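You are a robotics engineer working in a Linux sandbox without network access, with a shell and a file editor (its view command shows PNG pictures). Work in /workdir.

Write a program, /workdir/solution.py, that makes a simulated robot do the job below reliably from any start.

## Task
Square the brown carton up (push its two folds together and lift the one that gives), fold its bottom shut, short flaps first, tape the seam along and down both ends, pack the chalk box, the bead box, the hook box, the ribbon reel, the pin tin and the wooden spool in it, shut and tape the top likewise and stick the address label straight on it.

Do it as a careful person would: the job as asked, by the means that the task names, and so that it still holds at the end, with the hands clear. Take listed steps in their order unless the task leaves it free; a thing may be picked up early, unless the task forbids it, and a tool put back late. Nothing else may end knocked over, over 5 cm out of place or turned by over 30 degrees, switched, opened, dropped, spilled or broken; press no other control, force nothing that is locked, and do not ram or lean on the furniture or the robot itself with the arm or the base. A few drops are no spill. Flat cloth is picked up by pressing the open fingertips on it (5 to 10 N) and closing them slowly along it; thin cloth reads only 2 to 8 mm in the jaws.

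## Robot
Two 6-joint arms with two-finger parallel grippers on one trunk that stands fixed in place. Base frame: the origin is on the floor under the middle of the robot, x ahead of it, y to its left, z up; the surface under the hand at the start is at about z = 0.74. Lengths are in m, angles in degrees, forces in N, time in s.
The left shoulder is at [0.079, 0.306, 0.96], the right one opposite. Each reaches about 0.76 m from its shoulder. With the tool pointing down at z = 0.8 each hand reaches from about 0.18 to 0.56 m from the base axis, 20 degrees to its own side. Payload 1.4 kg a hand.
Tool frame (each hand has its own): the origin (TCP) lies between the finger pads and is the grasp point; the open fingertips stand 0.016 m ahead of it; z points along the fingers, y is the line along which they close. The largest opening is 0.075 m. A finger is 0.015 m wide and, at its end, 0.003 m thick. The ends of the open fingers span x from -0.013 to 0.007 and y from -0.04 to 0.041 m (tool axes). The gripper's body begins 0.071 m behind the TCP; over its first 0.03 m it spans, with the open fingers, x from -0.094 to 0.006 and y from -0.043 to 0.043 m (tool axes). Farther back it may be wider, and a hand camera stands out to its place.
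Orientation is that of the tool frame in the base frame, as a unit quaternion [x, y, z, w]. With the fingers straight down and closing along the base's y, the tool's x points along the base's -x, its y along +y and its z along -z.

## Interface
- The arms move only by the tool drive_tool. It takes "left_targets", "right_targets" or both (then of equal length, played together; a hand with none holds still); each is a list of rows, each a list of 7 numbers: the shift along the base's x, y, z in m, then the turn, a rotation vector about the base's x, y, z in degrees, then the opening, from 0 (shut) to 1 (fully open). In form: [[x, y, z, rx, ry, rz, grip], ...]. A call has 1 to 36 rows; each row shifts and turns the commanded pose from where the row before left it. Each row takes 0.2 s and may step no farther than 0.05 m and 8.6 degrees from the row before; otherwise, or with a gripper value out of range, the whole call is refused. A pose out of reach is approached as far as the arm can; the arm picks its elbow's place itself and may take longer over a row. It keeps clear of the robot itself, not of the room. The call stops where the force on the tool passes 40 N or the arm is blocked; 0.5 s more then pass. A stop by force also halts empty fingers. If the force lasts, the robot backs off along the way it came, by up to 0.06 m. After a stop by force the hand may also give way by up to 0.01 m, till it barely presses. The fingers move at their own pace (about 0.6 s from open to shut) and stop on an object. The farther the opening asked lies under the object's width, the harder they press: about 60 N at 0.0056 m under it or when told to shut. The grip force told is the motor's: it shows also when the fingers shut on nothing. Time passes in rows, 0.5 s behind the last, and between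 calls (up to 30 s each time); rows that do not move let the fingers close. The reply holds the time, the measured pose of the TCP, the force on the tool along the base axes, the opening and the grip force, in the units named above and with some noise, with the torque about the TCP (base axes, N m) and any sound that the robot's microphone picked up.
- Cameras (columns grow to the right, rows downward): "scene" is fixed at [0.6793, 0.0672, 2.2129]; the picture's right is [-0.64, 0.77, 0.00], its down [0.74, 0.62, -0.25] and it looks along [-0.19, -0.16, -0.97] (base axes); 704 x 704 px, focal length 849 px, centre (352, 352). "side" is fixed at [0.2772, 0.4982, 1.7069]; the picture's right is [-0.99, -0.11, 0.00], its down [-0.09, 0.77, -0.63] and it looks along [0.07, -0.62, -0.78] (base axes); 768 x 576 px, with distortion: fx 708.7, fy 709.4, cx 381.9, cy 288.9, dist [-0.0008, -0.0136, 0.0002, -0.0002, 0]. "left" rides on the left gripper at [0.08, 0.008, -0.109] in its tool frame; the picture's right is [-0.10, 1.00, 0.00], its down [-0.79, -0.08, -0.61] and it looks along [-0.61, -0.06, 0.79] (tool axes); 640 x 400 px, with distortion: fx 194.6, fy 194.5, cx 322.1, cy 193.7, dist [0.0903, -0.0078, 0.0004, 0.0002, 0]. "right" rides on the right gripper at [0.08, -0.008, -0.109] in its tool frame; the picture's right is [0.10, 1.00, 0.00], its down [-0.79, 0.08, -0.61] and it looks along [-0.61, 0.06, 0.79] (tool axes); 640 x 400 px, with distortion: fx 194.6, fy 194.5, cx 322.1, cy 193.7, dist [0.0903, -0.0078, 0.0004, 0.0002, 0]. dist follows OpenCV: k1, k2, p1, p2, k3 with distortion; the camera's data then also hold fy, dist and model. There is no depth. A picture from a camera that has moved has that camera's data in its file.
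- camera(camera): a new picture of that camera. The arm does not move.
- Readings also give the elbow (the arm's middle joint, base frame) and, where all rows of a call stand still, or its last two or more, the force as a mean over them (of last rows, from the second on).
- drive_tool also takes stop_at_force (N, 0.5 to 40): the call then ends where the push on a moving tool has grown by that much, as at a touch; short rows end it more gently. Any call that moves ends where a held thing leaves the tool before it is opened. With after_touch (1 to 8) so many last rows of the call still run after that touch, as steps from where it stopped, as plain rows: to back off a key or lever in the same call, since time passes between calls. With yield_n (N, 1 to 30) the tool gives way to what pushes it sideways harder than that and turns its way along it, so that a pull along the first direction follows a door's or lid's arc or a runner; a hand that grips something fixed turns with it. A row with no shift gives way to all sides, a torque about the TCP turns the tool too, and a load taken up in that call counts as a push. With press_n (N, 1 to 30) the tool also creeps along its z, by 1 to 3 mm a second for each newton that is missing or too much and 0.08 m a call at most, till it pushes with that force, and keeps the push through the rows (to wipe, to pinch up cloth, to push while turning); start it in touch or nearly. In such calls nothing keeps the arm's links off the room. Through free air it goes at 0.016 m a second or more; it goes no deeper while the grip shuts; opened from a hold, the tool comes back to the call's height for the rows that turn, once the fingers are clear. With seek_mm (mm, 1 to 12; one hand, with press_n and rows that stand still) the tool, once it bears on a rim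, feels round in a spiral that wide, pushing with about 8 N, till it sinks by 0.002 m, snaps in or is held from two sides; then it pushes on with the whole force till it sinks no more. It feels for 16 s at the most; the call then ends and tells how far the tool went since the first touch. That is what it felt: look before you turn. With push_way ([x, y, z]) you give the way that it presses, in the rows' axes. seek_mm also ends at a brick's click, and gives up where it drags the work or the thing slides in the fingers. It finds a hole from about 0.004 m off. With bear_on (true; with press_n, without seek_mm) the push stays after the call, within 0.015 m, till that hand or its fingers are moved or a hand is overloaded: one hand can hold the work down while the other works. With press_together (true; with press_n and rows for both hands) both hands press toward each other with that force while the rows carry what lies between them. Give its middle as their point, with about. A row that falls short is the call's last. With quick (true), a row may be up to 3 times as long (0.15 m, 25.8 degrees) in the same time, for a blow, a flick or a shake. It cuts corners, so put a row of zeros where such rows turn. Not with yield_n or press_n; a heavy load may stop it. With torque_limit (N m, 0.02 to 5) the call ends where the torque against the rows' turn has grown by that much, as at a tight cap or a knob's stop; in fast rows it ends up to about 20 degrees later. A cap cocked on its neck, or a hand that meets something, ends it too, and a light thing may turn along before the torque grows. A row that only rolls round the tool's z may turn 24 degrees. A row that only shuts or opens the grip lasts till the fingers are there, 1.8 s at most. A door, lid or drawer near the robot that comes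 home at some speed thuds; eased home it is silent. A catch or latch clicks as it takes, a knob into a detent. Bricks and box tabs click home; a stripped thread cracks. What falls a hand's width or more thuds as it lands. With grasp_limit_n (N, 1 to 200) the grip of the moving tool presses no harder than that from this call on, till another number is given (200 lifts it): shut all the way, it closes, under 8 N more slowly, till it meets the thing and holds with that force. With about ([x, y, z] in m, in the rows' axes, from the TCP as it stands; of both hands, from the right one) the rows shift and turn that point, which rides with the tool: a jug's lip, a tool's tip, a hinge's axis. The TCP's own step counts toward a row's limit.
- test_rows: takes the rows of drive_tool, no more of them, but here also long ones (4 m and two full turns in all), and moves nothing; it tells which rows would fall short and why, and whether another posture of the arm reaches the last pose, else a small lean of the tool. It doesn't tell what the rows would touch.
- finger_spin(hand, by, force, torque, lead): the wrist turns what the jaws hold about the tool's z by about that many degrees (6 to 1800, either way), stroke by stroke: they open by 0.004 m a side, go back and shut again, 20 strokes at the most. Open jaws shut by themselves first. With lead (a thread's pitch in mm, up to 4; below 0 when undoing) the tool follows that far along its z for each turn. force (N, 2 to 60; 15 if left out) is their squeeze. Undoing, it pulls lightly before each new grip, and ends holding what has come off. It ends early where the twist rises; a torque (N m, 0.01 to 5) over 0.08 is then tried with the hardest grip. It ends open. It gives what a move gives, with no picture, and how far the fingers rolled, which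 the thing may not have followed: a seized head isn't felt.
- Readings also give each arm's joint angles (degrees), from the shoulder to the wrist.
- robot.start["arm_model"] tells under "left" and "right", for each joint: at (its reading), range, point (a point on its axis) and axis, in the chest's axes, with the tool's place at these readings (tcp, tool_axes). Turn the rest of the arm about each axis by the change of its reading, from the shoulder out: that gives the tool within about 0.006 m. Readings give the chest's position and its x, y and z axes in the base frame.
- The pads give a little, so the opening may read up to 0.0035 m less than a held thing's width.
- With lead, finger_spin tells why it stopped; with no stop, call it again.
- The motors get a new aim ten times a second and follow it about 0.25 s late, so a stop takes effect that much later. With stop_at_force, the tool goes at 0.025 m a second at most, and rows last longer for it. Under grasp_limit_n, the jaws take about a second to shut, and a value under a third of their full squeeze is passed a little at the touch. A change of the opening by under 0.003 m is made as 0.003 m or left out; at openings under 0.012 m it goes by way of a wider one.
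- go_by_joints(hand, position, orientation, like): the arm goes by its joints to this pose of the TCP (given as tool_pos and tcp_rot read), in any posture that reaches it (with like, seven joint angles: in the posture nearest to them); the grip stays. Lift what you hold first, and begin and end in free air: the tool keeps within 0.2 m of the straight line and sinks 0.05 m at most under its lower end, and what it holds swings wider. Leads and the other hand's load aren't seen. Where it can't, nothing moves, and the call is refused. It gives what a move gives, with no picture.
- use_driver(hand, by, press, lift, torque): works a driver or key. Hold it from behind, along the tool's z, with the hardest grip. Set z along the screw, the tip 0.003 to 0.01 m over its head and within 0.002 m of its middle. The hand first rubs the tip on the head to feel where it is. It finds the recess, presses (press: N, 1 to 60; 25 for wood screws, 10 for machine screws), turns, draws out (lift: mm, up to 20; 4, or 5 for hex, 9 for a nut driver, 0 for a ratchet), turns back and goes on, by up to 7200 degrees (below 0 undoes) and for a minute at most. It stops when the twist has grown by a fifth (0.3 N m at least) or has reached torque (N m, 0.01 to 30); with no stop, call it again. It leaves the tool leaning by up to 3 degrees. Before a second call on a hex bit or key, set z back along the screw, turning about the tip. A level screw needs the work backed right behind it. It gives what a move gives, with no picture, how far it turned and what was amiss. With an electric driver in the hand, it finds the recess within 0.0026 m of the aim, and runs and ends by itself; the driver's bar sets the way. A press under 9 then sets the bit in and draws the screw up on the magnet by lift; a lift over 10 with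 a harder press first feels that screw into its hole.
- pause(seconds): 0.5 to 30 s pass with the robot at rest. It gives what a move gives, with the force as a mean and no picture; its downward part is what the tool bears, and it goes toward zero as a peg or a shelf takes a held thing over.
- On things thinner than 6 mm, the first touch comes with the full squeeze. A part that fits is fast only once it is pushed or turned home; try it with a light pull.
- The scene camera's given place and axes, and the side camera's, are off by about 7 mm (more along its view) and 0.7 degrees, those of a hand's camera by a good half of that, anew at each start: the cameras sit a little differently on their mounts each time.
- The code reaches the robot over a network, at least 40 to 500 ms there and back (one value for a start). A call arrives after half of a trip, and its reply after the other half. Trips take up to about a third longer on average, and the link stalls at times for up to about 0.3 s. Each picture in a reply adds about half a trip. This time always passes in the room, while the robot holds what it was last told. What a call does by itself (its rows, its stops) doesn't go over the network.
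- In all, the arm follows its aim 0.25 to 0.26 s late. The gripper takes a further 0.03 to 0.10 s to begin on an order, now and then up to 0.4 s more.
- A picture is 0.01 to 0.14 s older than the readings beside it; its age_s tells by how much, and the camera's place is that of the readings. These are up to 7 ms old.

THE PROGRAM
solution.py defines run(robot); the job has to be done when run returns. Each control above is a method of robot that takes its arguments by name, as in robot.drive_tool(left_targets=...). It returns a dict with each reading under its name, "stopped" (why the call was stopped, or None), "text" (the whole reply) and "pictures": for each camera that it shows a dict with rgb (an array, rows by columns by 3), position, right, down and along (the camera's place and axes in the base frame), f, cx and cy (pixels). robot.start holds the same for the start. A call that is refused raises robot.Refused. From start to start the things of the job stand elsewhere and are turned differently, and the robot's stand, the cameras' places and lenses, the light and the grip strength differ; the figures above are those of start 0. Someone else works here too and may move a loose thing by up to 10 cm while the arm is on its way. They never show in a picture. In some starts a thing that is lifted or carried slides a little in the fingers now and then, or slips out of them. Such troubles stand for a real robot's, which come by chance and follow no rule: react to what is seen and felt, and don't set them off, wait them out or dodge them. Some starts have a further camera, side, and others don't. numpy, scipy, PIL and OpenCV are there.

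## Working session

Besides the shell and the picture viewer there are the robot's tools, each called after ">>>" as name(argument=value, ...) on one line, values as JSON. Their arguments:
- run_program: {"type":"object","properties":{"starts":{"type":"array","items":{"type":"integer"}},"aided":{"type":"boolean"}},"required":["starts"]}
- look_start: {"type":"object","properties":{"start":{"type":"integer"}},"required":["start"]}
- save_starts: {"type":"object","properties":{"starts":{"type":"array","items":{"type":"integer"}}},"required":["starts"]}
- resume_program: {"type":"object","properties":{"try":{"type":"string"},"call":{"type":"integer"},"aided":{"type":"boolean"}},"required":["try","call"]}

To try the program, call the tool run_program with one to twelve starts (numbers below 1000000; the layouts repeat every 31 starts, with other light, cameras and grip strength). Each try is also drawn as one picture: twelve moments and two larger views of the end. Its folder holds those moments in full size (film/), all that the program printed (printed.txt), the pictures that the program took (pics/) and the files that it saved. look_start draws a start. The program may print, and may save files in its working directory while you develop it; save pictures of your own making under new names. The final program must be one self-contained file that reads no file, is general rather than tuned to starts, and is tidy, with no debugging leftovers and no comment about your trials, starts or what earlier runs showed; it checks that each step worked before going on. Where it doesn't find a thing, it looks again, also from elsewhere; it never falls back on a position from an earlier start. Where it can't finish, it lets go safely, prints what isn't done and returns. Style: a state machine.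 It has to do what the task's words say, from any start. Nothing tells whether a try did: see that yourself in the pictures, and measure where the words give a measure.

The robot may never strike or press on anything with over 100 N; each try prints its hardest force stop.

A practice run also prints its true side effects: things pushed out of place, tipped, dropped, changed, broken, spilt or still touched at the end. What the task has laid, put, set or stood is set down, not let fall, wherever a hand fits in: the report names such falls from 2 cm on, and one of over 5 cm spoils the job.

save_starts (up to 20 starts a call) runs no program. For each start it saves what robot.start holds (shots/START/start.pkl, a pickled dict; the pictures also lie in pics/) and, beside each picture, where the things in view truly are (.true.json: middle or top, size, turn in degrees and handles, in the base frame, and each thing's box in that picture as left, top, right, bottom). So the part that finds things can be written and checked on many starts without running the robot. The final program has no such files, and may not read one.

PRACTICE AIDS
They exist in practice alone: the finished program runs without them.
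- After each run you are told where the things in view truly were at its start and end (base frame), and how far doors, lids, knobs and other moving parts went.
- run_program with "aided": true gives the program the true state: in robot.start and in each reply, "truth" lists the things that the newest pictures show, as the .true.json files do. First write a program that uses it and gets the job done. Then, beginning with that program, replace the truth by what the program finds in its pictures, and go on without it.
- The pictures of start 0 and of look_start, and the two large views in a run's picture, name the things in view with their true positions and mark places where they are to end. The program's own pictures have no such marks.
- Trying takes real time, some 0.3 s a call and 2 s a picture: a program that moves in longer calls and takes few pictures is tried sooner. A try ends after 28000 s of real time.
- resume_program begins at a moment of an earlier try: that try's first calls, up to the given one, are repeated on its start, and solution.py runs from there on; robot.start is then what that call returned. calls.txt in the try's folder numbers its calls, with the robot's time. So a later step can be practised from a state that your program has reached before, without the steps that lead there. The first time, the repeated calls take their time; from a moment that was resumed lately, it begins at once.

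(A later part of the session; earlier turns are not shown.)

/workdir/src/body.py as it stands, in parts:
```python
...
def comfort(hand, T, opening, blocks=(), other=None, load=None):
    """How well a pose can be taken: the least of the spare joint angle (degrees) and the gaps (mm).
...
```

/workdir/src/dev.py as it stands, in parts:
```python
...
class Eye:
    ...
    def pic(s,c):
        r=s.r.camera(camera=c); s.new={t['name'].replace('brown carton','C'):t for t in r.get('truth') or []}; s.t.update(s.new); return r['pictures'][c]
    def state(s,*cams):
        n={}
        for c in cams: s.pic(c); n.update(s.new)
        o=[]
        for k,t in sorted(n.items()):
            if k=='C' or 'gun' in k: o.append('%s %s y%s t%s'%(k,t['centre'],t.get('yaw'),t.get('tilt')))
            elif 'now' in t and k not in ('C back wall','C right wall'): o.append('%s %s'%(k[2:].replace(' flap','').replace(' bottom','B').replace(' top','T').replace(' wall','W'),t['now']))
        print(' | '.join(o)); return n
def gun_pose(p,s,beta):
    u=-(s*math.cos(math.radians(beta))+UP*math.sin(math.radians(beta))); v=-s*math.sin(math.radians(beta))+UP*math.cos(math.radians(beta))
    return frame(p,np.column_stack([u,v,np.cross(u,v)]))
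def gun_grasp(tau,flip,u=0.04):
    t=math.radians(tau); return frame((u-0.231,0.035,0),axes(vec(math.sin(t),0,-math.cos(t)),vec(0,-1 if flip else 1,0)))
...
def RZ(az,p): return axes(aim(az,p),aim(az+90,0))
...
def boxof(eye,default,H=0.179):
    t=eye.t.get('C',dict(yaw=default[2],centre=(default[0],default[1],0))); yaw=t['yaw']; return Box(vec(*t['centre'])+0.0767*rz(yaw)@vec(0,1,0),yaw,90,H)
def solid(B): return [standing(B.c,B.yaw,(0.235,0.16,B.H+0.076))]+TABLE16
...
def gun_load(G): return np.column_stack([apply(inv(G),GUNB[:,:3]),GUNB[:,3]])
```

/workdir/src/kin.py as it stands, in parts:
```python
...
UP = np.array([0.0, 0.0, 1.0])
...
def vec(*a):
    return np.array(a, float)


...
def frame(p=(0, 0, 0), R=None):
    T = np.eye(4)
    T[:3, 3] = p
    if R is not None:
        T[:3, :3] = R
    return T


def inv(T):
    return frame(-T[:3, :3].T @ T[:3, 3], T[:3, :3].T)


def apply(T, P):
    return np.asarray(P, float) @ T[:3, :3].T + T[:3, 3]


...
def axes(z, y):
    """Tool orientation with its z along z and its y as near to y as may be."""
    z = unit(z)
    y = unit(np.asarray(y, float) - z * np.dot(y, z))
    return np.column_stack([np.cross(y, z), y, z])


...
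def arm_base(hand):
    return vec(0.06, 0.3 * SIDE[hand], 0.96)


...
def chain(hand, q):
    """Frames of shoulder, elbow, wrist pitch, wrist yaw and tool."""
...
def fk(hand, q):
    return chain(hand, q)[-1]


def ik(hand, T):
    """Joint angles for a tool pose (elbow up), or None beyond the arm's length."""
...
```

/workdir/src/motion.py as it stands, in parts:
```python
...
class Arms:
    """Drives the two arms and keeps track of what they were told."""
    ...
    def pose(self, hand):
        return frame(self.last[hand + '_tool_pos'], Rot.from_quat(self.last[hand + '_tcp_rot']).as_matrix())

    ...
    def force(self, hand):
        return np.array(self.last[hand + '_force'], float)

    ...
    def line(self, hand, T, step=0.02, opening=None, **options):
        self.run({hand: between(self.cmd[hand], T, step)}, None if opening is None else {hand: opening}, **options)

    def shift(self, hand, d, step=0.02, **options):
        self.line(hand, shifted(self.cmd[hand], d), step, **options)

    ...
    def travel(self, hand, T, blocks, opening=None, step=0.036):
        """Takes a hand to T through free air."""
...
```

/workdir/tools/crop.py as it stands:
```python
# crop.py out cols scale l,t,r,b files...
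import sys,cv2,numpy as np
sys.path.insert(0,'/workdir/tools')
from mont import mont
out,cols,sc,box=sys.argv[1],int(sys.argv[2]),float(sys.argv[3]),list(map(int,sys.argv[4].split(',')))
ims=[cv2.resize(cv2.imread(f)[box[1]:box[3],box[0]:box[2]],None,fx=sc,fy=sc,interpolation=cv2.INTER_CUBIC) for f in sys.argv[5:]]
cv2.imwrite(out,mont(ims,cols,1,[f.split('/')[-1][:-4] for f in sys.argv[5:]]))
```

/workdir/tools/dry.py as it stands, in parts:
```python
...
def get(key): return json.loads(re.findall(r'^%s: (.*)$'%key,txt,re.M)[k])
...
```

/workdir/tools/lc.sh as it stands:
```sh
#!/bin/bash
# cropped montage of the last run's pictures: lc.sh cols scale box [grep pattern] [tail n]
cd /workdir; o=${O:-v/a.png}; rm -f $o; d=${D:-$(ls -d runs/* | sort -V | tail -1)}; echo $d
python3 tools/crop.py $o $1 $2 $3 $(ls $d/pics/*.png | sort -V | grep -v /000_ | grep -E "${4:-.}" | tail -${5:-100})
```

View /workdir/v/a.png

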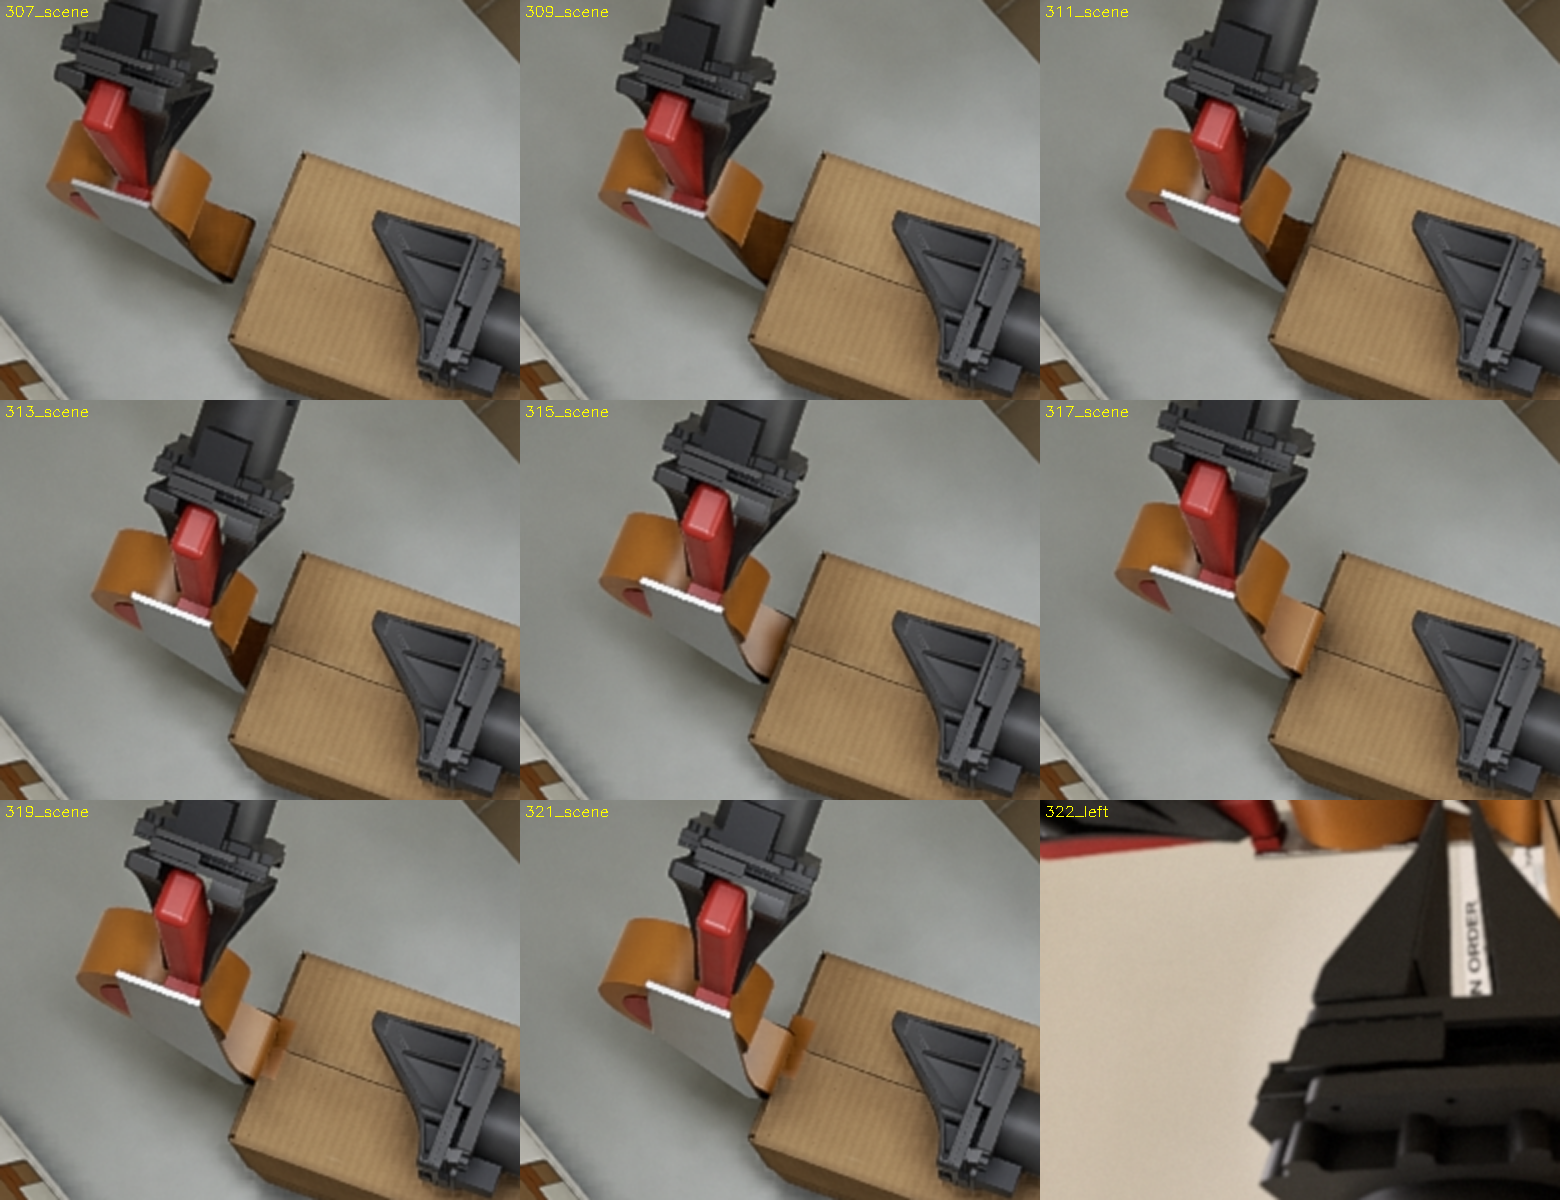

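```bash
cd /workdir
cat >> src/kin.py <<'E'


STIFFNESS = np.array([4.5, 4.5, 4.5, 0.28, 0.28, 0.21])


def joint_axes(hand, q):
    """A point on the axis of each joint, and the axes."""
    shoulder, elbow, pitch, yaw, _ = chain(hand, q)
    points = [arm_base(hand)] + [T[:3, 3] for T in (shoulder, elbow, pitch, yaw, yaw)]
    return np.array(points), np.array([UP, shoulder[:3, 1], elbow[:3, 1], pitch[:3, 1], yaw[:3, 2], yaw[:3, 0]])


def loaded(hand, T, pushes):
    """The command under which the soft joints hold the tool at T while it pushes with (force, point) pairs."""
    q = ik(hand, T)
    points, ways = joint_axes(hand, q)
    torque = sum((np.cross(p - points, f) * ways).sum(axis=1) for f, p in pushes)
    return fk(hand, q + torque / STIFFNESS)
E
cat >> src/dev.py <<'E'
def heard(a): return [t for t in a.last['text'].split('\n') if not t.startswith(('left','right','time','chest'))]
class Gun:
    def __init__(s,a,B,eye): s.a=a; s.B=B; s.eye=eye; s.G=gun_grasp(25,1,0.04); s.top=B.c+UP*B.H
    def go(s,x,z,b=88,fx=0,fz=0,y=0,pic='scene',step=0.005):
        a,B=s.a,s.B; P=gun_pose(s.top+x*B.e+z*UP+y*B.f,-B.e,b)
        a.line('right',loaded('right',P@s.G,[(3.7*UP,apply(P,(-0.12,0.045,0))),(fx*B.e+fz*UP,P[:3,3])]),step)
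        Q=a.pose('right')@inv(s.G); d=Q[:3,3]-s.top
        print((x,z,b,fx,fz),'roller',np.round([d@B.e,d@B.f,d[2]],3),'b',round(math.degrees(math.atan2(-Q[2,0],Q[:3,0]@B.e))),np.round([a.force('right')@v for v in (B.e,B.f,UP)],1),heard(a))
        if pic: s.eye.pic(pic)
E
cat > solution.py <<'E'
import sys; sys.path.insert(0,'/workdir/src')
from dev import *
def run(robot):
    a=Arms(robot); eye=Eye(robot); D=(0.412,-0.208,-57); h='right'; a.opening[h]=0
    B=boxof(eye,D); g=Gun(a,B,eye)
    import pickle
    def lastcmd(run,h):
        f=open('/workdir/runs/%s_start16/log.pkl'%run,'rb'); c=None
        try:
            while 1: c=pickle.load(f)[1].get(h,c)
        except EOFError: return c
    a.cmd[h]=lastcmd('055',h); a.cmd['left']=lastcmd('054','left')
    g.go(0.115,0.022,88,-2,0); g.go(0.10,0.018,88,-2,-4); g.go(0.06,0.018,88,-2,-4)
    a.shift('left',0.11*UP,0.008); eye.state('scene')
    a.shift('left',0.05*UP-0.2*B.e); eye.state('scene')
    g.go(0.0,0.018,80,-2,-4); g.go(-0.06,0.018,70,-2,-4); eye.state('left')
E
python3 - <<'E'
import re
s=open('/workdir/solution.py').read()
E
echo ok
```

```text
ok
```

>>> resume_program(try="055_start16", call=274, aided=true)

```text
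start 16: the program ran to its end; ended at 498 s after 16 calls; force stops 0; side effects: np gun is still touched; picture: runs/056_start16/film.png
truly, at the start (base frame, m): brown carton middle [0.431, -0.122, 0.742], turned -86.0 degrees; chalk box middle [0.266, 0.022, 0.752], turned -166.0 degrees; brown carton inside top [0.387, -0.125, 0.818], turned -86.0 degrees; bead box middle [0.279, 0.111, 0.757], turned 15.0 degrees; hook box middle [0.496, 0.079, 0.75], turned 34.0 degrees; ribbon reel middle [0.31, 0.235, 0.754], turned 18.0 degrees; pin tin middle [0.382, 0.17, 0.753], turned -86.0 degrees; wooden spool middle [0.418, 0.228, 0.76], turned -174.0 degrees; address label middle [0.594, 0.14, 0.815], turned -86.0 degrees; brown carton left bottom flap middle [0.344, -0.093, 0.748], turned to 0.0 degrees (shut 90.0, open 0.0); brown carton front bottom flap middle [0.343, -0.128, 0.742], turned to 0.0 degrees (shut 90.0, open 0.0); spool rod middle [0.377, 0.305, 0.794], turned -86.0 degrees; brown carton left wall middle [0.429, -0.087, 0.748], turned to 2.0 degrees (shut 90.0, open 0.0); brown carton back bottom flap middle [0.353, -0.278, 0.751], turned to 0.0 degrees (shut 90.0, open 0.0); cone holder middle [0.284, 0.294, 0.757], turned -86.0 degrees; spool rod middle [0.418, 0.308, 0.794], turned -86.0 degrees
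truly, at the end (base frame, m): brown carton middle [0.408, -0.204, 0.866], turned -57.0 degrees; chalk box middle [0.266, 0.022, 0.752], turned -166.0 degrees; brown carton inside top [0.472, -0.163, 0.911], turned -57.0 degrees; bead box middle [0.279, 0.111, 0.757], turned 15.0 degrees; hook box middle [0.496, 0.079, 0.75], turned 34.0 degrees; ribbon reel middle [0.31, 0.235, 0.754], turned 18.0 degrees; pin tin middle [0.382, 0.17, 0.753], turned -86.0 degrees; wooden spool middle [0.418, 0.228, 0.76], turned -174.0 degrees; address label middle [0.594, 0.14, 0.815], turned -86.0 degrees; red tape gun middle [0.453, -0.112, 1.084], turned -52.0 degrees; brown carton left bottom flap middle [0.432, -0.1, 0.913], turned to 90.0 degrees (shut 90.0, open 0.0); brown carton left wall middle [0.411, -0.068, 0.866], turned to 90.4 degrees (shut 90.0, open 0.0); brown carton back bottom flap middle [0.504, -0.14, 0.919], turned to 87.8 degrees (shut 90.0, open 0.0); brown carton front bottom flap middle [0.44, -0.184, 0.917], turned to 90.3 degrees (shut 90.0, open 0.0); brown carton right bottom flap middle [0.512, -0.224, 0.912], turned to 91.5 degrees (shut 90.0, open 0.0); brown carton left top flap middle [0.411, -0.068, 0.782], turned to 0.0 degrees (shut 90.0, open 0.0)
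truly, parts that move: brown carton left bottom flap turns from 90 (shut) to 0 (open) degrees: 0 at the start, 0 to 90 on the way, 90 at the end; brown carton front bottom flap turns from 90 (shut) to 0 (open) degrees: 0 at the start, 0 to 90.3 on the way, 90.3 at the end; brown carton left wall turns from 90 (shut) to 0 (open) degrees: 2 at the start, 2 to 90.4 on the way, 90.4 at the end; brown carton back bottom flap turns from 90 (shut) to 0 (open) degrees: 0 at the start, 0 to 87.8 on the way, 87.8 at the end; brown carton right bottom flap turns from 90 (shut) to 0 (open) degrees: 91.5 at the start, 91.5 to 91.5 on the way, 91.5 at the end; brown carton right wall turns from 90 (shut) to 0 (open) degrees: 90.4 at the start, 90.4 to 90.4 on the way, 90.4 at the end; brown carton back wall turns from 90 (shut) to 0 (open) degrees: 89.6 at the start, 89.6 to 89.6 on the way, 89.6 at the end; brown carton left top flap turns from 90 (shut) to 0 (open) degrees: 0 at the start, 0 to 0 on the way, 0 at the end
(0.115, 0.022, 88, -2, 0) roller [0.105 0.008 0.029] b 89 [-1.9 -1.4 -6.7] []
(0.1, 0.018, 88, -2, -4) roller [0.087 0.006 0.021] b 90 [ 0.6 -0.2 -0.9] ['heard: rip']
(0.06, 0.018, 88, -2, -4) roller [0.049 0.007 0.022] b 90 [1.4 1.6 2.1] ['heard: rip']
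C [0.408, -0.204, 0.866] y-57.0 t90 | backB 87.8 | frontB 90.3 | leftB 90.0 | leftW 90.4 | rightB 91.5 | red tape gun [0.536, -0.248, 1.073] y100.0 t91
C [0.408, -0.204, 0.866] y-57.0 t90 | backB 87.8 | frontB 90.3 | leftB 90.0 | leftT 0.0 | leftW 90.4 | rightB 91.5 | red tape gun [0.536, -0.248, 1.073] y100.0 t91
(0.0, 0.018, 80, -2, -4) roller [-0.008  0.011  0.025] b 81 [0.3 0.4 2. ] ['heard: rip, rip']
(-0.06, 0.018, 70, -2, -4) roller [-0.069  0.014  0.025] b 71 [ 0.1 -0.7 -3.1] ['heard: rip, rip, rip']
C [0.408, -0.204, 0.866] y-57.0 t90 | backB 87.8 | frontB 90.3 | leftB 90.0 | leftT 0.0 | leftW 90.4 | rightB 91.5 | red tape gun [0.453, -0.112, 1.084] y-52.0 t90
```

```bash
cd /workdir; tail -4 runs/056_start16/calls.txt; tools/lc.sh 3 1.6 130,170,430,430
```

```text
287 492.2 s camera
288 497.0 s drive_tool
289 497.3 s camera
290 497.7 s camera
runs/056_start16
```

View /workdir/v/a.png

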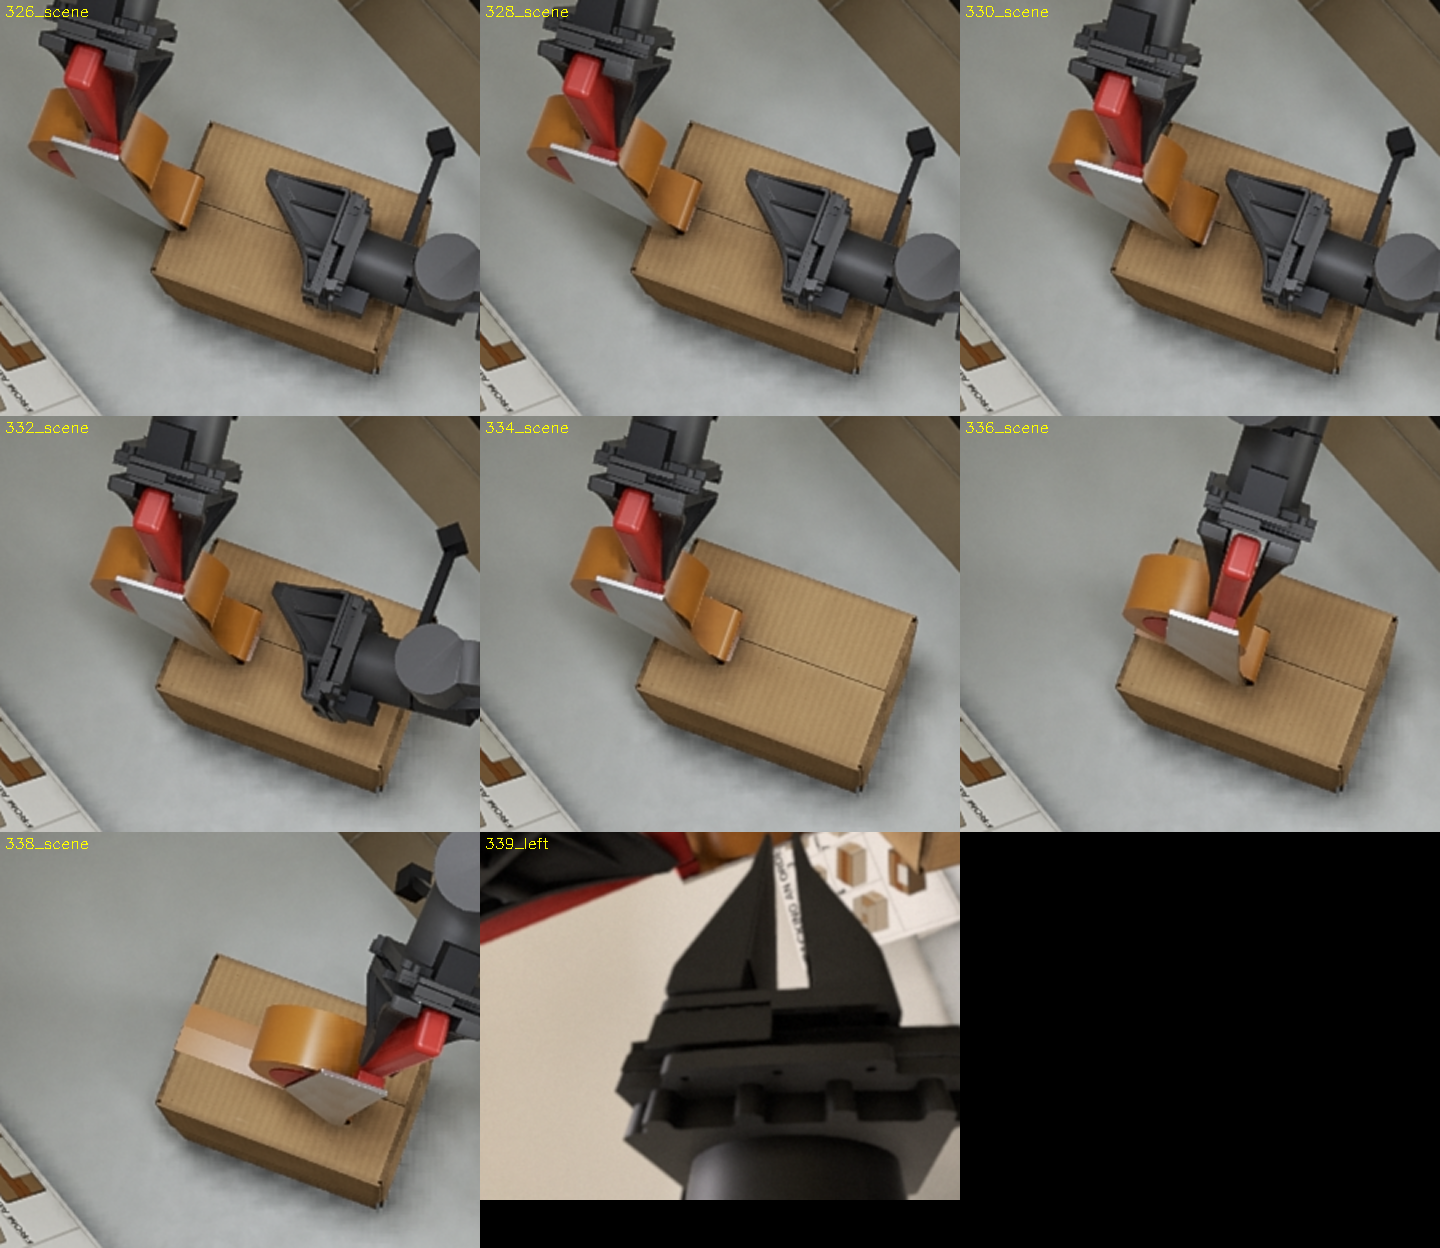

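```bash
cd /workdir
cat >> src/dev.py <<'E'
def lastcmd(run,h,k=-1):
    import pickle,glob
    f=open(glob.glob('/workdir/runs/%s_*/log.pkl'%run)[0],'rb'); c=[]
    try:
        while 1: c.append(pickle.load(f)[1].get(h,c and c[-1]))
    except EOFError: return c[k]
CAM=vec(0.08,0,-0.109); LOOK=vec(-0.61,0,0.79)
E
cat > solution.py <<'E'
import sys; sys.path.insert(0,'/workdir/src')
from dev import *
def run(robot):
    a=Arms(robot); eye=Eye(robot); D=(0.408,-0.204,-57); h='right'; a.opening[h]=0
    B=boxof(eye,D); g=Gun(a,B,eye); a.cmd[h]=lastcmd('056',h); a.load[h]=gun_load(g.G)
    R=RZ(-105,55); L=frame(vec(0.46,0.13,0.93)-R@CAM,R); print(comfort('left',L,0.01),file=sys.stderr)
    a.travel('left',L,solid(B)); P=dict(pic='left',y=-0.005)
    g.go(-0.10,0.02,55,0,-3,**P); g.go(-0.115,0.018,50,0,-2,**P); g.go(-0.127,0.008,50,0,-0.5,**P); eye.state('scene')
    g.go(-0.128,-0.015,50,0,0,**P); g.go(-0.124,-0.035,50,0,0,**P); g.go(-0.12,-0.055,50,0,0,**P); eye.state('scene')
    g.go(-0.135,-0.055,70,0,0,**P); g.go(-0.16,-0.055,70,0,0,**P); g.go(-0.2,-0.03,70,0,0,**P); eye.state('scene')
E
python3 tools/dry.py 056
```

```text
33.275935816248285
DRY ok 10 calls 26 s
```

>>> resume_program(try="056_start16", call=288, aided=true)

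```text
start 16: the program ran to its end; ended at 530 s after 23 calls; force stops 0; side effects: np gun is still touched; picture: runs/057_start16/film.png
truly, at the start (base frame, m): brown carton middle [0.431, -0.122, 0.742], turned -86.0 degrees; chalk box middle [0.266, 0.022, 0.752], turned -166.0 degrees; brown carton inside top [0.387, -0.125, 0.818], turned -86.0 degrees; bead box middle [0.279, 0.111, 0.757], turned 15.0 degrees; hook box middle [0.496, 0.079, 0.75], turned 34.0 degrees; ribbon reel middle [0.31, 0.235, 0.754], turned 18.0 degrees; pin tin middle [0.382, 0.17, 0.753], turned -86.0 degrees; wooden spool middle [0.418, 0.228, 0.76], turned -174.0 degrees; address label middle [0.594, 0.14, 0.815], turned -86.0 degrees; brown carton left bottom flap middle [0.344, -0.093, 0.748], turned to 0.0 degrees (shut 90.0, open 0.0); brown carton front bottom flap middle [0.343, -0.128, 0.742], turned to 0.0 degrees (shut 90.0, open 0.0); spool rod middle [0.377, 0.305, 0.794], turned -86.0 degrees; brown carton left wall middle [0.429, -0.087, 0.748], turned to 2.0 degrees (shut 90.0, open 0.0); brown carton back bottom flap middle [0.353, -0.278, 0.751], turned to 0.0 degrees (shut 90.0, open 0.0); cone holder middle [0.284, 0.294, 0.757], turned -86.0 degrees; spool rod middle [0.418, 0.308, 0.794], turned -86.0 degrees
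truly, at the end (base frame, m): brown carton middle [0.407, -0.205, 0.866], turned -57.0 degrees; chalk box middle [0.266, 0.022, 0.752], turned -166.0 degrees; brown carton inside top [0.471, -0.163, 0.911], turned -57.0 degrees; bead box middle [0.279, 0.111, 0.757], turned 15.0 degrees; hook box middle [0.496, 0.079, 0.75], turned 34.0 degrees; ribbon reel middle [0.31, 0.235, 0.754], turned 18.0 degrees; pin tin middle [0.382, 0.17, 0.753], turned -86.0 degrees; wooden spool middle [0.418, 0.228, 0.76], turned -174.0 degrees; address label middle [0.594, 0.14, 0.815], turned -86.0 degrees; red tape gun middle [0.396, -0.035, 1.077], turned -62.0 degrees; brown carton left wall middle [0.41, -0.069, 0.866], turned to 90.4 degrees (shut 90.0, open 0.0); brown carton left bottom flap middle [0.431, -0.101, 0.913], turned to 89.9 degrees (shut 90.0, open 0.0); brown carton left top flap middle [0.41, -0.069, 0.782], turned to 0.0 degrees (shut 90.0, open 0.0); brown carton back wall middle [0.535, -0.12, 0.866], turned to 89.6 degrees (shut 90.0, open 0.0); brown carton back bottom flap middle [0.503, -0.141, 0.919], turned to 87.9 degrees (shut 90.0, open 0.0); brown carton back top flap middle [0.535, -0.121, 0.778], turned to 1.2 degrees (shut 90.0, open 0.0)
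truly, parts that move: brown carton left bottom flap turns from 90 (shut) to 0 (open) degrees: 0 at the start, 0 to 90 on the way, 89.9 at the end; brown carton front bottom flap turns from 90 (shut) to 0 (open) degrees: 0 at the start, 0 to 90.3 on the way, 90.3 at the end; brown carton left wall turns from 90 (shut) to 0 (open) degrees: 2 at the start, 2 to 90.4 on the way, 90.4 at the end; brown carton back bottom flap turns from 90 (shut) to 0 (open) degrees: 0 at the start, 0 to 87.9 on the way, 87.9 at the end; brown carton right bottom flap turns from 90 (shut) to 0 (open) degrees: 91.5 at the start, 91.5 to 91.5 on the way, 91.5 at the end; brown carton right wall turns from 90 (shut) to 0 (open) degrees: 90.4 at the start, 90.4 to 90.4 on the way, 90.4 at the end; brown carton back wall turns from 90 (shut) to 0 (open) degrees: 89.6 at the start, 89.6 to 89.6 on the way, 89.6 at the end; brown carton left top flap turns from 90 (shut) to 0 (open) degrees: 0 at the start, 0 to 0 on the way, 0 at the end
33.275935816248285
(-0.1, 0.02, 55, 0, -3) roller [-0.096  0.002  0.022] b 55 [-0.3  0.2 -3.6] ['heard: rip']
(-0.115, 0.018, 50, 0, -2) roller [-0.103 -0.002  0.024] b 48 [ 1.9 -1.  -4.3] []
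(-0.127, 0.008, 50, 0, -0.5) roller [-0.105 -0.002  0.023] b 47 [ 1.1 -0.8 -2.7] []
C [0.408, -0.204, 0.866] y-57.0 t90 | backB 87.8 | backT 2.1 | leftB 90.0 | leftT 0.0 | leftW 90.4 | red tape gun [0.391, -0.031, 1.072] y-55.0 t87
(-0.128, -0.015, 50, 0, 0) roller [-0.098  0.004  0.016] b 45 [ 0.4 -0.3  1.9] ['heard: rip']
(-0.124, -0.035, 50, 0, 0) roller [-0.083  0.009  0.013] b 42 [-1.  -2.8  8.3] ['heard: rip']
(-0.12, -0.055, 50, 0, 0) roller [-0.07   0.013  0.008] b 39 [-2.  -1.8 11.4] ['heard: rip']
C [0.409, -0.204, 0.866] y-57.0 t90 | backB 87.8 | backT 3.0 | leftB 89.9 | leftT 0.0 | leftW 90.4 | red tape gun [0.405, -0.04, 1.054] y-54.0 t90
(-0.135, -0.055, 70, 0, 0) roller [-0.07   0.041  0.014] b 58 [ 1.  -1.8 12.1] []
(-0.16, -0.055, 70, 0, 0) roller [-0.093  0.041  0.013] b 57 [ 2.4 -2.  12.3] ['heard: rip']
(-0.2, -0.03, 70, 0, 0) roller [-0.134  0.019  0.015] b 59 [ 5.6 -2.1  4.2] ['heard: rip']
C [0.407, -0.205, 0.866] y-57.0 t90 | backB 87.9 | backT 1.2 | leftB 89.9 | leftT 0.0 | leftW 90.4 | red tape gun [0.396, -0.035, 1.077] y-62.0 t88
```

```bash
cd /workdir; tail -24 runs/057_start16/calls.txt | grep drive | tr '\n' ' '; tools/lc.sh 3 1.6 160,30,480,270 left
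```

```text
288 497.0 s drive_tool 290 504.1 s drive_tool 291 508.4 s drive_tool 293 511.0 s drive_tool 295 512.7 s drive_tool 298 515.3 s drive_tool 300 517.5 s drive_tool 302 519.6 s drive_tool 305 523.4 s drive_tool 307 525.7 s drive_tool 309 528.9 s drive_tool runs/057_start16
```

View /workdir/v/a.png

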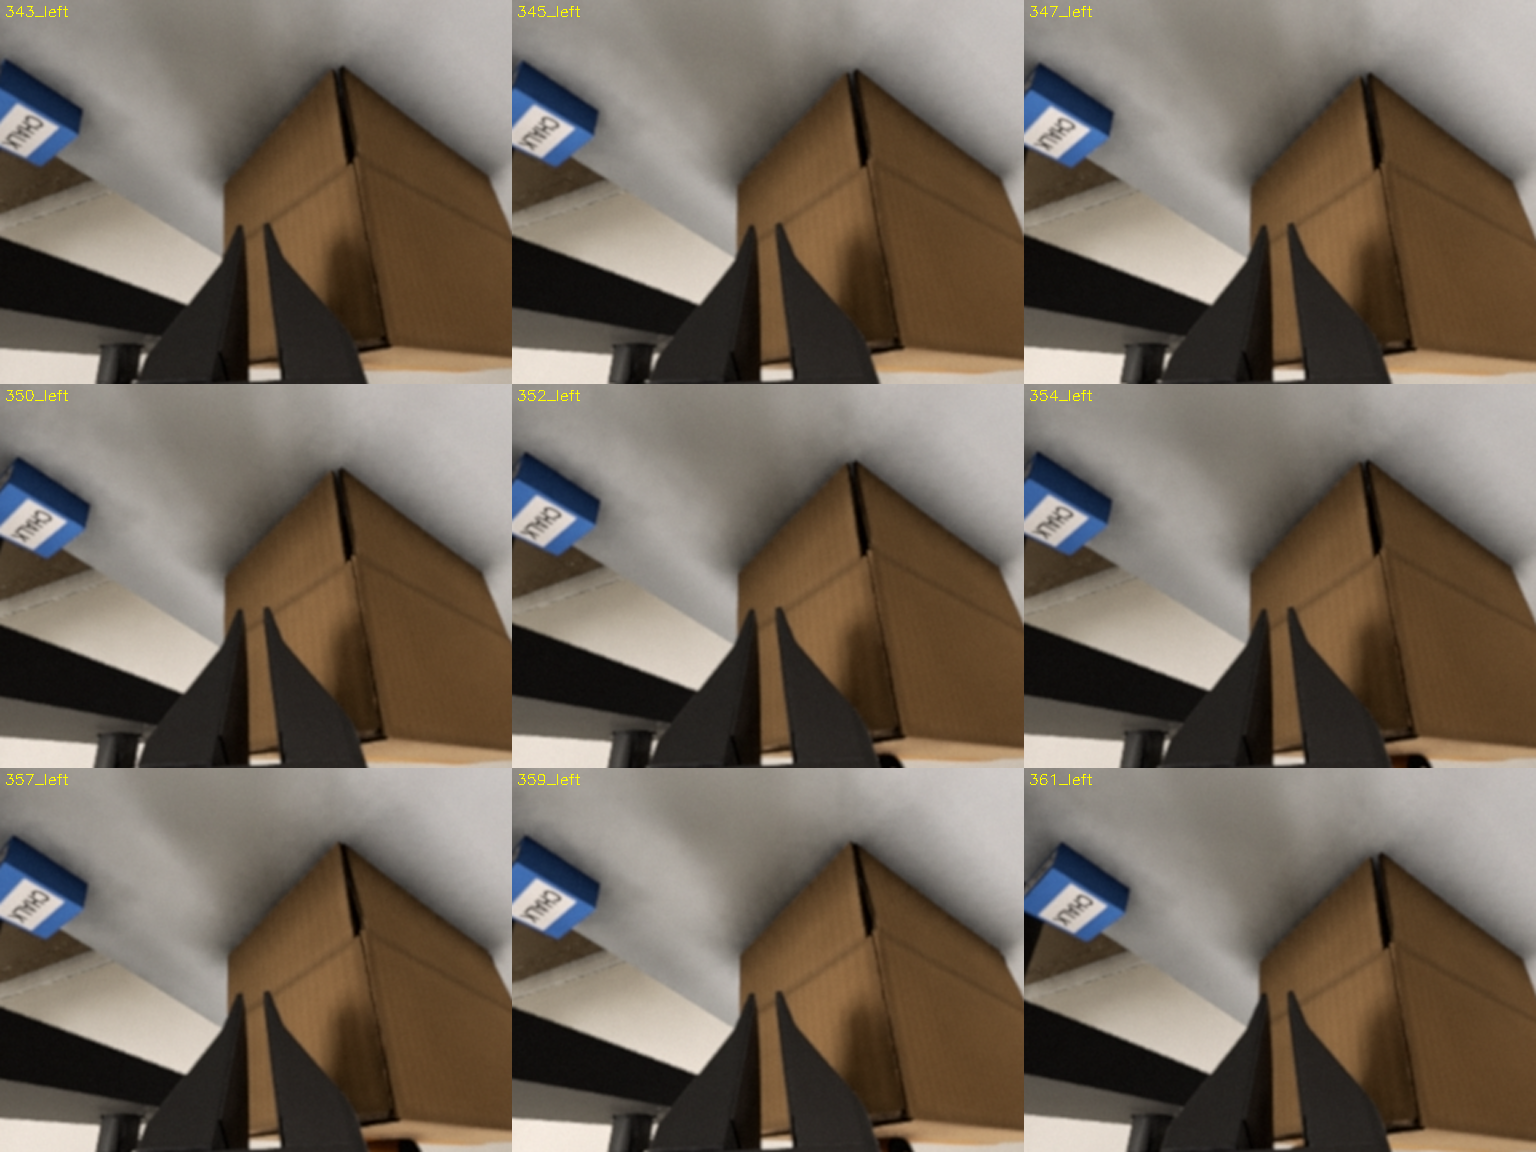

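```bash
cd /workdir; python3 - <<'E'
s=open('src/dev.py').read()
i=s.index('class Gun'); j=s.index('def lastcmd')
s=s[:i]+'''class Gun:
    def __init__(s,a,B,eye): s.a=a; s.B=B; s.eye=eye; s.G=gun_grasp(25,1,0.04); s.top=B.c+UP*B.H; s.off=np.zeros(3)
    def where(s):
        Q=s.a.pose('right')@inv(s.G); d=Q[:3,3]-s.top; return vec(d@s.B.e,d@s.B.f,d[2]),math.degrees(math.atan2(-Q[2,0],Q[:3,0]@s.B.e))
    def go(s,x,z,b=88,fx=0,fz=0,y=0,pic='scene',step=0.005,free=(1,1,0),rounds=3):
        a,B=s.a,s.B; hs=[]
        for i in range(rounds):
            p=vec(x,y,z)+s.off; P=gun_pose(s.top+p[0]*B.e+p[2]*UP+p[1]*B.f,-B.e,b)
            a.line('right',loaded('right',P@s.G,[(3.7*UP,apply(P,(-0.12,0.045,0))),(fx*B.e+fz*UP,P[:3,3])]),step); hs+=heard(a)
            d,bb=s.where(); err=(vec(x,y,z)-d)*free
            if np.abs(err).max()<0.004: break
            s.off+=0.7*err
        print((x,z,b,fx,fz),'roller',np.round(d,3),'b',round(bb),'off',np.round(s.off,3),np.round([a.force('right')@v for v in (B.e,B.f,UP)],1),hs)
        if pic: s.eye.pic(pic)
'''+s[j:]
open('src/dev.py','w').write(s)
E
cat > solution.py <<'E'
import sys; sys.path.insert(0,'/workdir/src')
from dev import *
def run(robot):
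    a=Arms(robot); eye=Eye(robot); D=(0.408,-0.204,-57); h='right'; a.opening[h]=0
    B=boxof(eye,D); g=Gun(a,B,eye); a.cmd[h]=lastcmd('057',h,1); a.load[h]=gun_load(g.G)
    R=RZ(-105,18); L=frame(vec(0.47,0.15,0.93)-R@CAM,R); print(comfort('left',L,0.01),file=sys.stderr)
    a.line('left',L); P=dict(pic='left',y=0.003)
    g.go(-0.12,0.02,55,-1,-3,**P); g.go(-0.14,0.015,50,-1,-1,**P); eye.state('scene')
    g.go(-0.14,-0.015,50,0,-1,**P); g.go(-0.14,-0.05,50,0,-1,**P);  g.go(-0.13,-0.05,50,0,-1,**P); eye.state('scene'); g.go(-0.12,-0.05,50,0,-1,**P); eye.state('scene')
    g.go(-0.135,-0.05,70,0,0,**P); g.go(-0.16,-0.05,70,0,0,**P); g.go(-0.19,-0.03,70,0,0,**P); eye.state('scene')
E
python3 tools/dry.py 057 10
```

```text
16.236080276592745
DRY ok 15 calls 26 s
```

>>> resume_program(try="057_start16", call=291, aided=true)

```text
start 16: the program ran to its end; ended at 541 s after 29 calls; force stops 0; side effects: np gun is still touched; picture: runs/058_start16/film.png
truly, at the start (base frame, m): brown carton middle [0.431, -0.122, 0.742], turned -86.0 degrees; chalk box middle [0.266, 0.022, 0.752], turned -166.0 degrees; brown carton inside top [0.387, -0.125, 0.818], turned -86.0 degrees; bead box middle [0.279, 0.111, 0.757], turned 15.0 degrees; hook box middle [0.496, 0.079, 0.75], turned 34.0 degrees; ribbon reel middle [0.31, 0.235, 0.754], turned 18.0 degrees; pin tin middle [0.382, 0.17, 0.753], turned -86.0 degrees; wooden spool middle [0.418, 0.228, 0.76], turned -174.0 degrees; address label middle [0.594, 0.14, 0.815], turned -86.0 degrees; brown carton left bottom flap middle [0.344, -0.093, 0.748], turned to 0.0 degrees (shut 90.0, open 0.0); brown carton front bottom flap middle [0.343, -0.128, 0.742], turned to 0.0 degrees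 (shut 90.0, open 0.0); spool rod middle [0.377, 0.305, 0.794], turned -86.0 degrees; brown carton left wall middle [0.429, -0.087, 0.748], turned to 2.0 degrees (shut 90.0, open 0.0); brown carton back bottom flap middle [0.353, -0.278, 0.751], turned to 0.0 degrees (shut 90.0, open 0.0); cone holder middle [0.284, 0.294, 0.757], turned -86.0 degrees; spool rod middle [0.418, 0.308, 0.794], turned -86.0 degrees
truly, at the end (base frame, m): brown carton middle [0.422, -0.226, 0.866], turned -56.0 degrees; chalk box middle [0.266, 0.022, 0.752], turned -166.0 degrees; brown carton inside top [0.486, -0.184, 0.911], turned -56.0 degrees; bead box middle [0.279, 0.111, 0.757], turned 15.0 degrees; hook box middle [0.496, 0.079, 0.75], turned 34.0 degrees; ribbon reel middle [0.31, 0.235, 0.754], turned 18.0 degrees; pin tin middle [0.382, 0.17, 0.753], turned -86.0 degrees; wooden spool middle [0.418, 0.228, 0.76], turned -174.0 degrees; address label middle [0.594, 0.14, 0.815], turned -86.0 degrees; red tape gun middle [0.375, -0.007, 1.039], turned -52.0 degrees; brown carton left wall middle [0.423, -0.09, 0.866], turned to 90.4 degrees (shut 90.0, open 0.0); brown carton left bottom flap middle [0.445, -0.122, 0.913], turned to 89.9 degrees (shut 90.0, open 0.0); brown carton back bottom flap middle [0.517, -0.161, 0.919], turned to 87.8 degrees (shut 90.0, open 0.0); brown carton left top flap middle [0.423, -0.09, 0.782], turned to 0.0 degrees (shut 90.0, open 0.0); brown carton back wall middle [0.549, -0.14, 0.866], turned to 89.6 degrees (shut 90.0, open 0.0); brown carton front bottom flap middle [0.453, -0.205, 0.917], turned to 90.2 degrees (shut 90.0, open 0.0)
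truly, parts that move: brown carton left bottom flap turns from 90 (shut) to 0 (open) degrees: 0 at the start, 0 to 90 on the way, 89.9 at the end; brown carton front bottom flap turns from 90 (shut) to 0 (open) degrees: 0 at the start, 0 to 90.3 on the way, 90.2 at the end; brown carton left wall turns from 90 (shut) to 0 (open) degrees: 2 at the start, 2 to 90.4 on the way, 90.4 at the end; brown carton back bottom flap turns from 90 (shut) to 0 (open) degrees: 0 at the start, 0 to 87.8 on the way, 87.8 at the end; brown carton right bottom flap turns from 90 (shut) to 0 (open) degrees: 91.5 at the start, 91.5 to 91.5 on the way, 91.5 at the end; brown carton left top flap turns from 90 (shut) to 0 (open) degrees: 0 at the start, 0 to 0 on the way, 0 at the end; brown carton back wall turns from 90 (shut) to 0 (open) degrees: 89.6 at the start, 89.6 to 89.6 on the way, 89.6 at the end; brown carton back top flap turns from 90 (shut) to 0 (open) degrees: 2.3 at the start, 2.2 to 2.3 on the way, 2.2 at the end
16.236080276592745
(-0.12, 0.02, 55, -1, -3) roller [-0.122  0.005  0.023] b 56 off [ 0.004 -0.012  0.   ] [-0.7  0.8 -3.2] []
(-0.14, 0.015, 50, -1, -1) roller [-0.14   0.006  0.02 ] b 51 off [ 0.004 -0.012  0.   ] [ 1.2 -1.3 -5.2] []
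C [0.408, -0.204, 0.866] y-57.0 t90 | backB 87.8 | frontB 90.2 | leftB 89.9 | leftT 0.0 | leftW 90.4 | red tape gun [0.38, -0.008, 1.072] y-52.0 t89
(-0.14, -0.015, 50, 0, -1) roller [-0.137  0.003 -0.007] b 50 off [ 0.001 -0.013  0.   ] [-0.4 -0.  -3.2] []
(-0.14, -0.05, 50, 0, -1) roller [-0.138  0.003 -0.042] b 49 off [-0.002 -0.012  0.   ] [ 0.5 -1.3 -4.7] []
(-0.13, -0.05, 50, 0, -1) roller [-0.129  0.002 -0.043] b 49 off [-0.002 -0.012  0.   ] [-3.2  0.  -3.4] []
C [0.416, -0.217, 0.866] y-57.0 t90 | backB 87.8 | frontB 90.2 | leftB 89.9 | leftT 0.0 | leftW 90.4 | red tape gun [0.381, -0.014, 1.007] y-53.0 t88
(-0.12, -0.05, 50, 0, -1) roller [-0.12   0.002 -0.044] b 50 off [-0.002 -0.012  0.   ] [-0.9  0.  -3.1] []
C [0.421, -0.225, 0.866] y-56.0 t90 | backB 87.8 | frontB 90.2 | leftB 89.9 | leftT 0.0 | leftW 90.4 | red tape gun [0.386, -0.022, 1.006] y-53.0 t88
(-0.135, -0.05, 70, 0, 0) roller [-0.134  0.003 -0.04 ] b 68 off [-0.007 -0.012  0.   ] [ 1.4 -1.6 -4.1] ['heard: snap']
(-0.16, -0.05, 70, 0, 0) roller [-0.16   0.004 -0.039] b 68 off [-0.007 -0.012  0.   ] [ 1.3 -1.2 -5.3] []
(-0.19, -0.03, 70, 0, 0) roller [-0.19   0.006 -0.019] b 69 off [-0.007 -0.012  0.   ] [ 1.9 -1.5 -5.8] []
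C [0.422, -0.226, 0.866] y-56.0 t90 | backB 87.8 | frontB 90.2 | leftB 89.9 | leftT 0.0 | leftW 90.4 | red tape gun [0.375, -0.007, 1.039] y-52.0 t90
```

```bash
cd /workdir; tail -44 runs/058_start16/calls.txt | awk '{printf "%s:%s ",$1,substr($4,1,1)}'; tools/lc.sh 3 1.6 160,60,480,300 left
```

```text
277:c 278:d 279:c 280:d 281:c 282:d 283:c 284:d 285:c 286:d 287:c 288:d 289:p 290:d 291:d 292:p 293:d 294:d 295:d 296:d 297:c 298:d 299:c 300:c 301:d 302:d 303:c 304:d 305:d 306:c 307:d 308:c 309:c 310:d 311:c 312:c 313:d 314:d 315:c 316:d 317:c 318:d 319:c 320:c runs/058_start16
```

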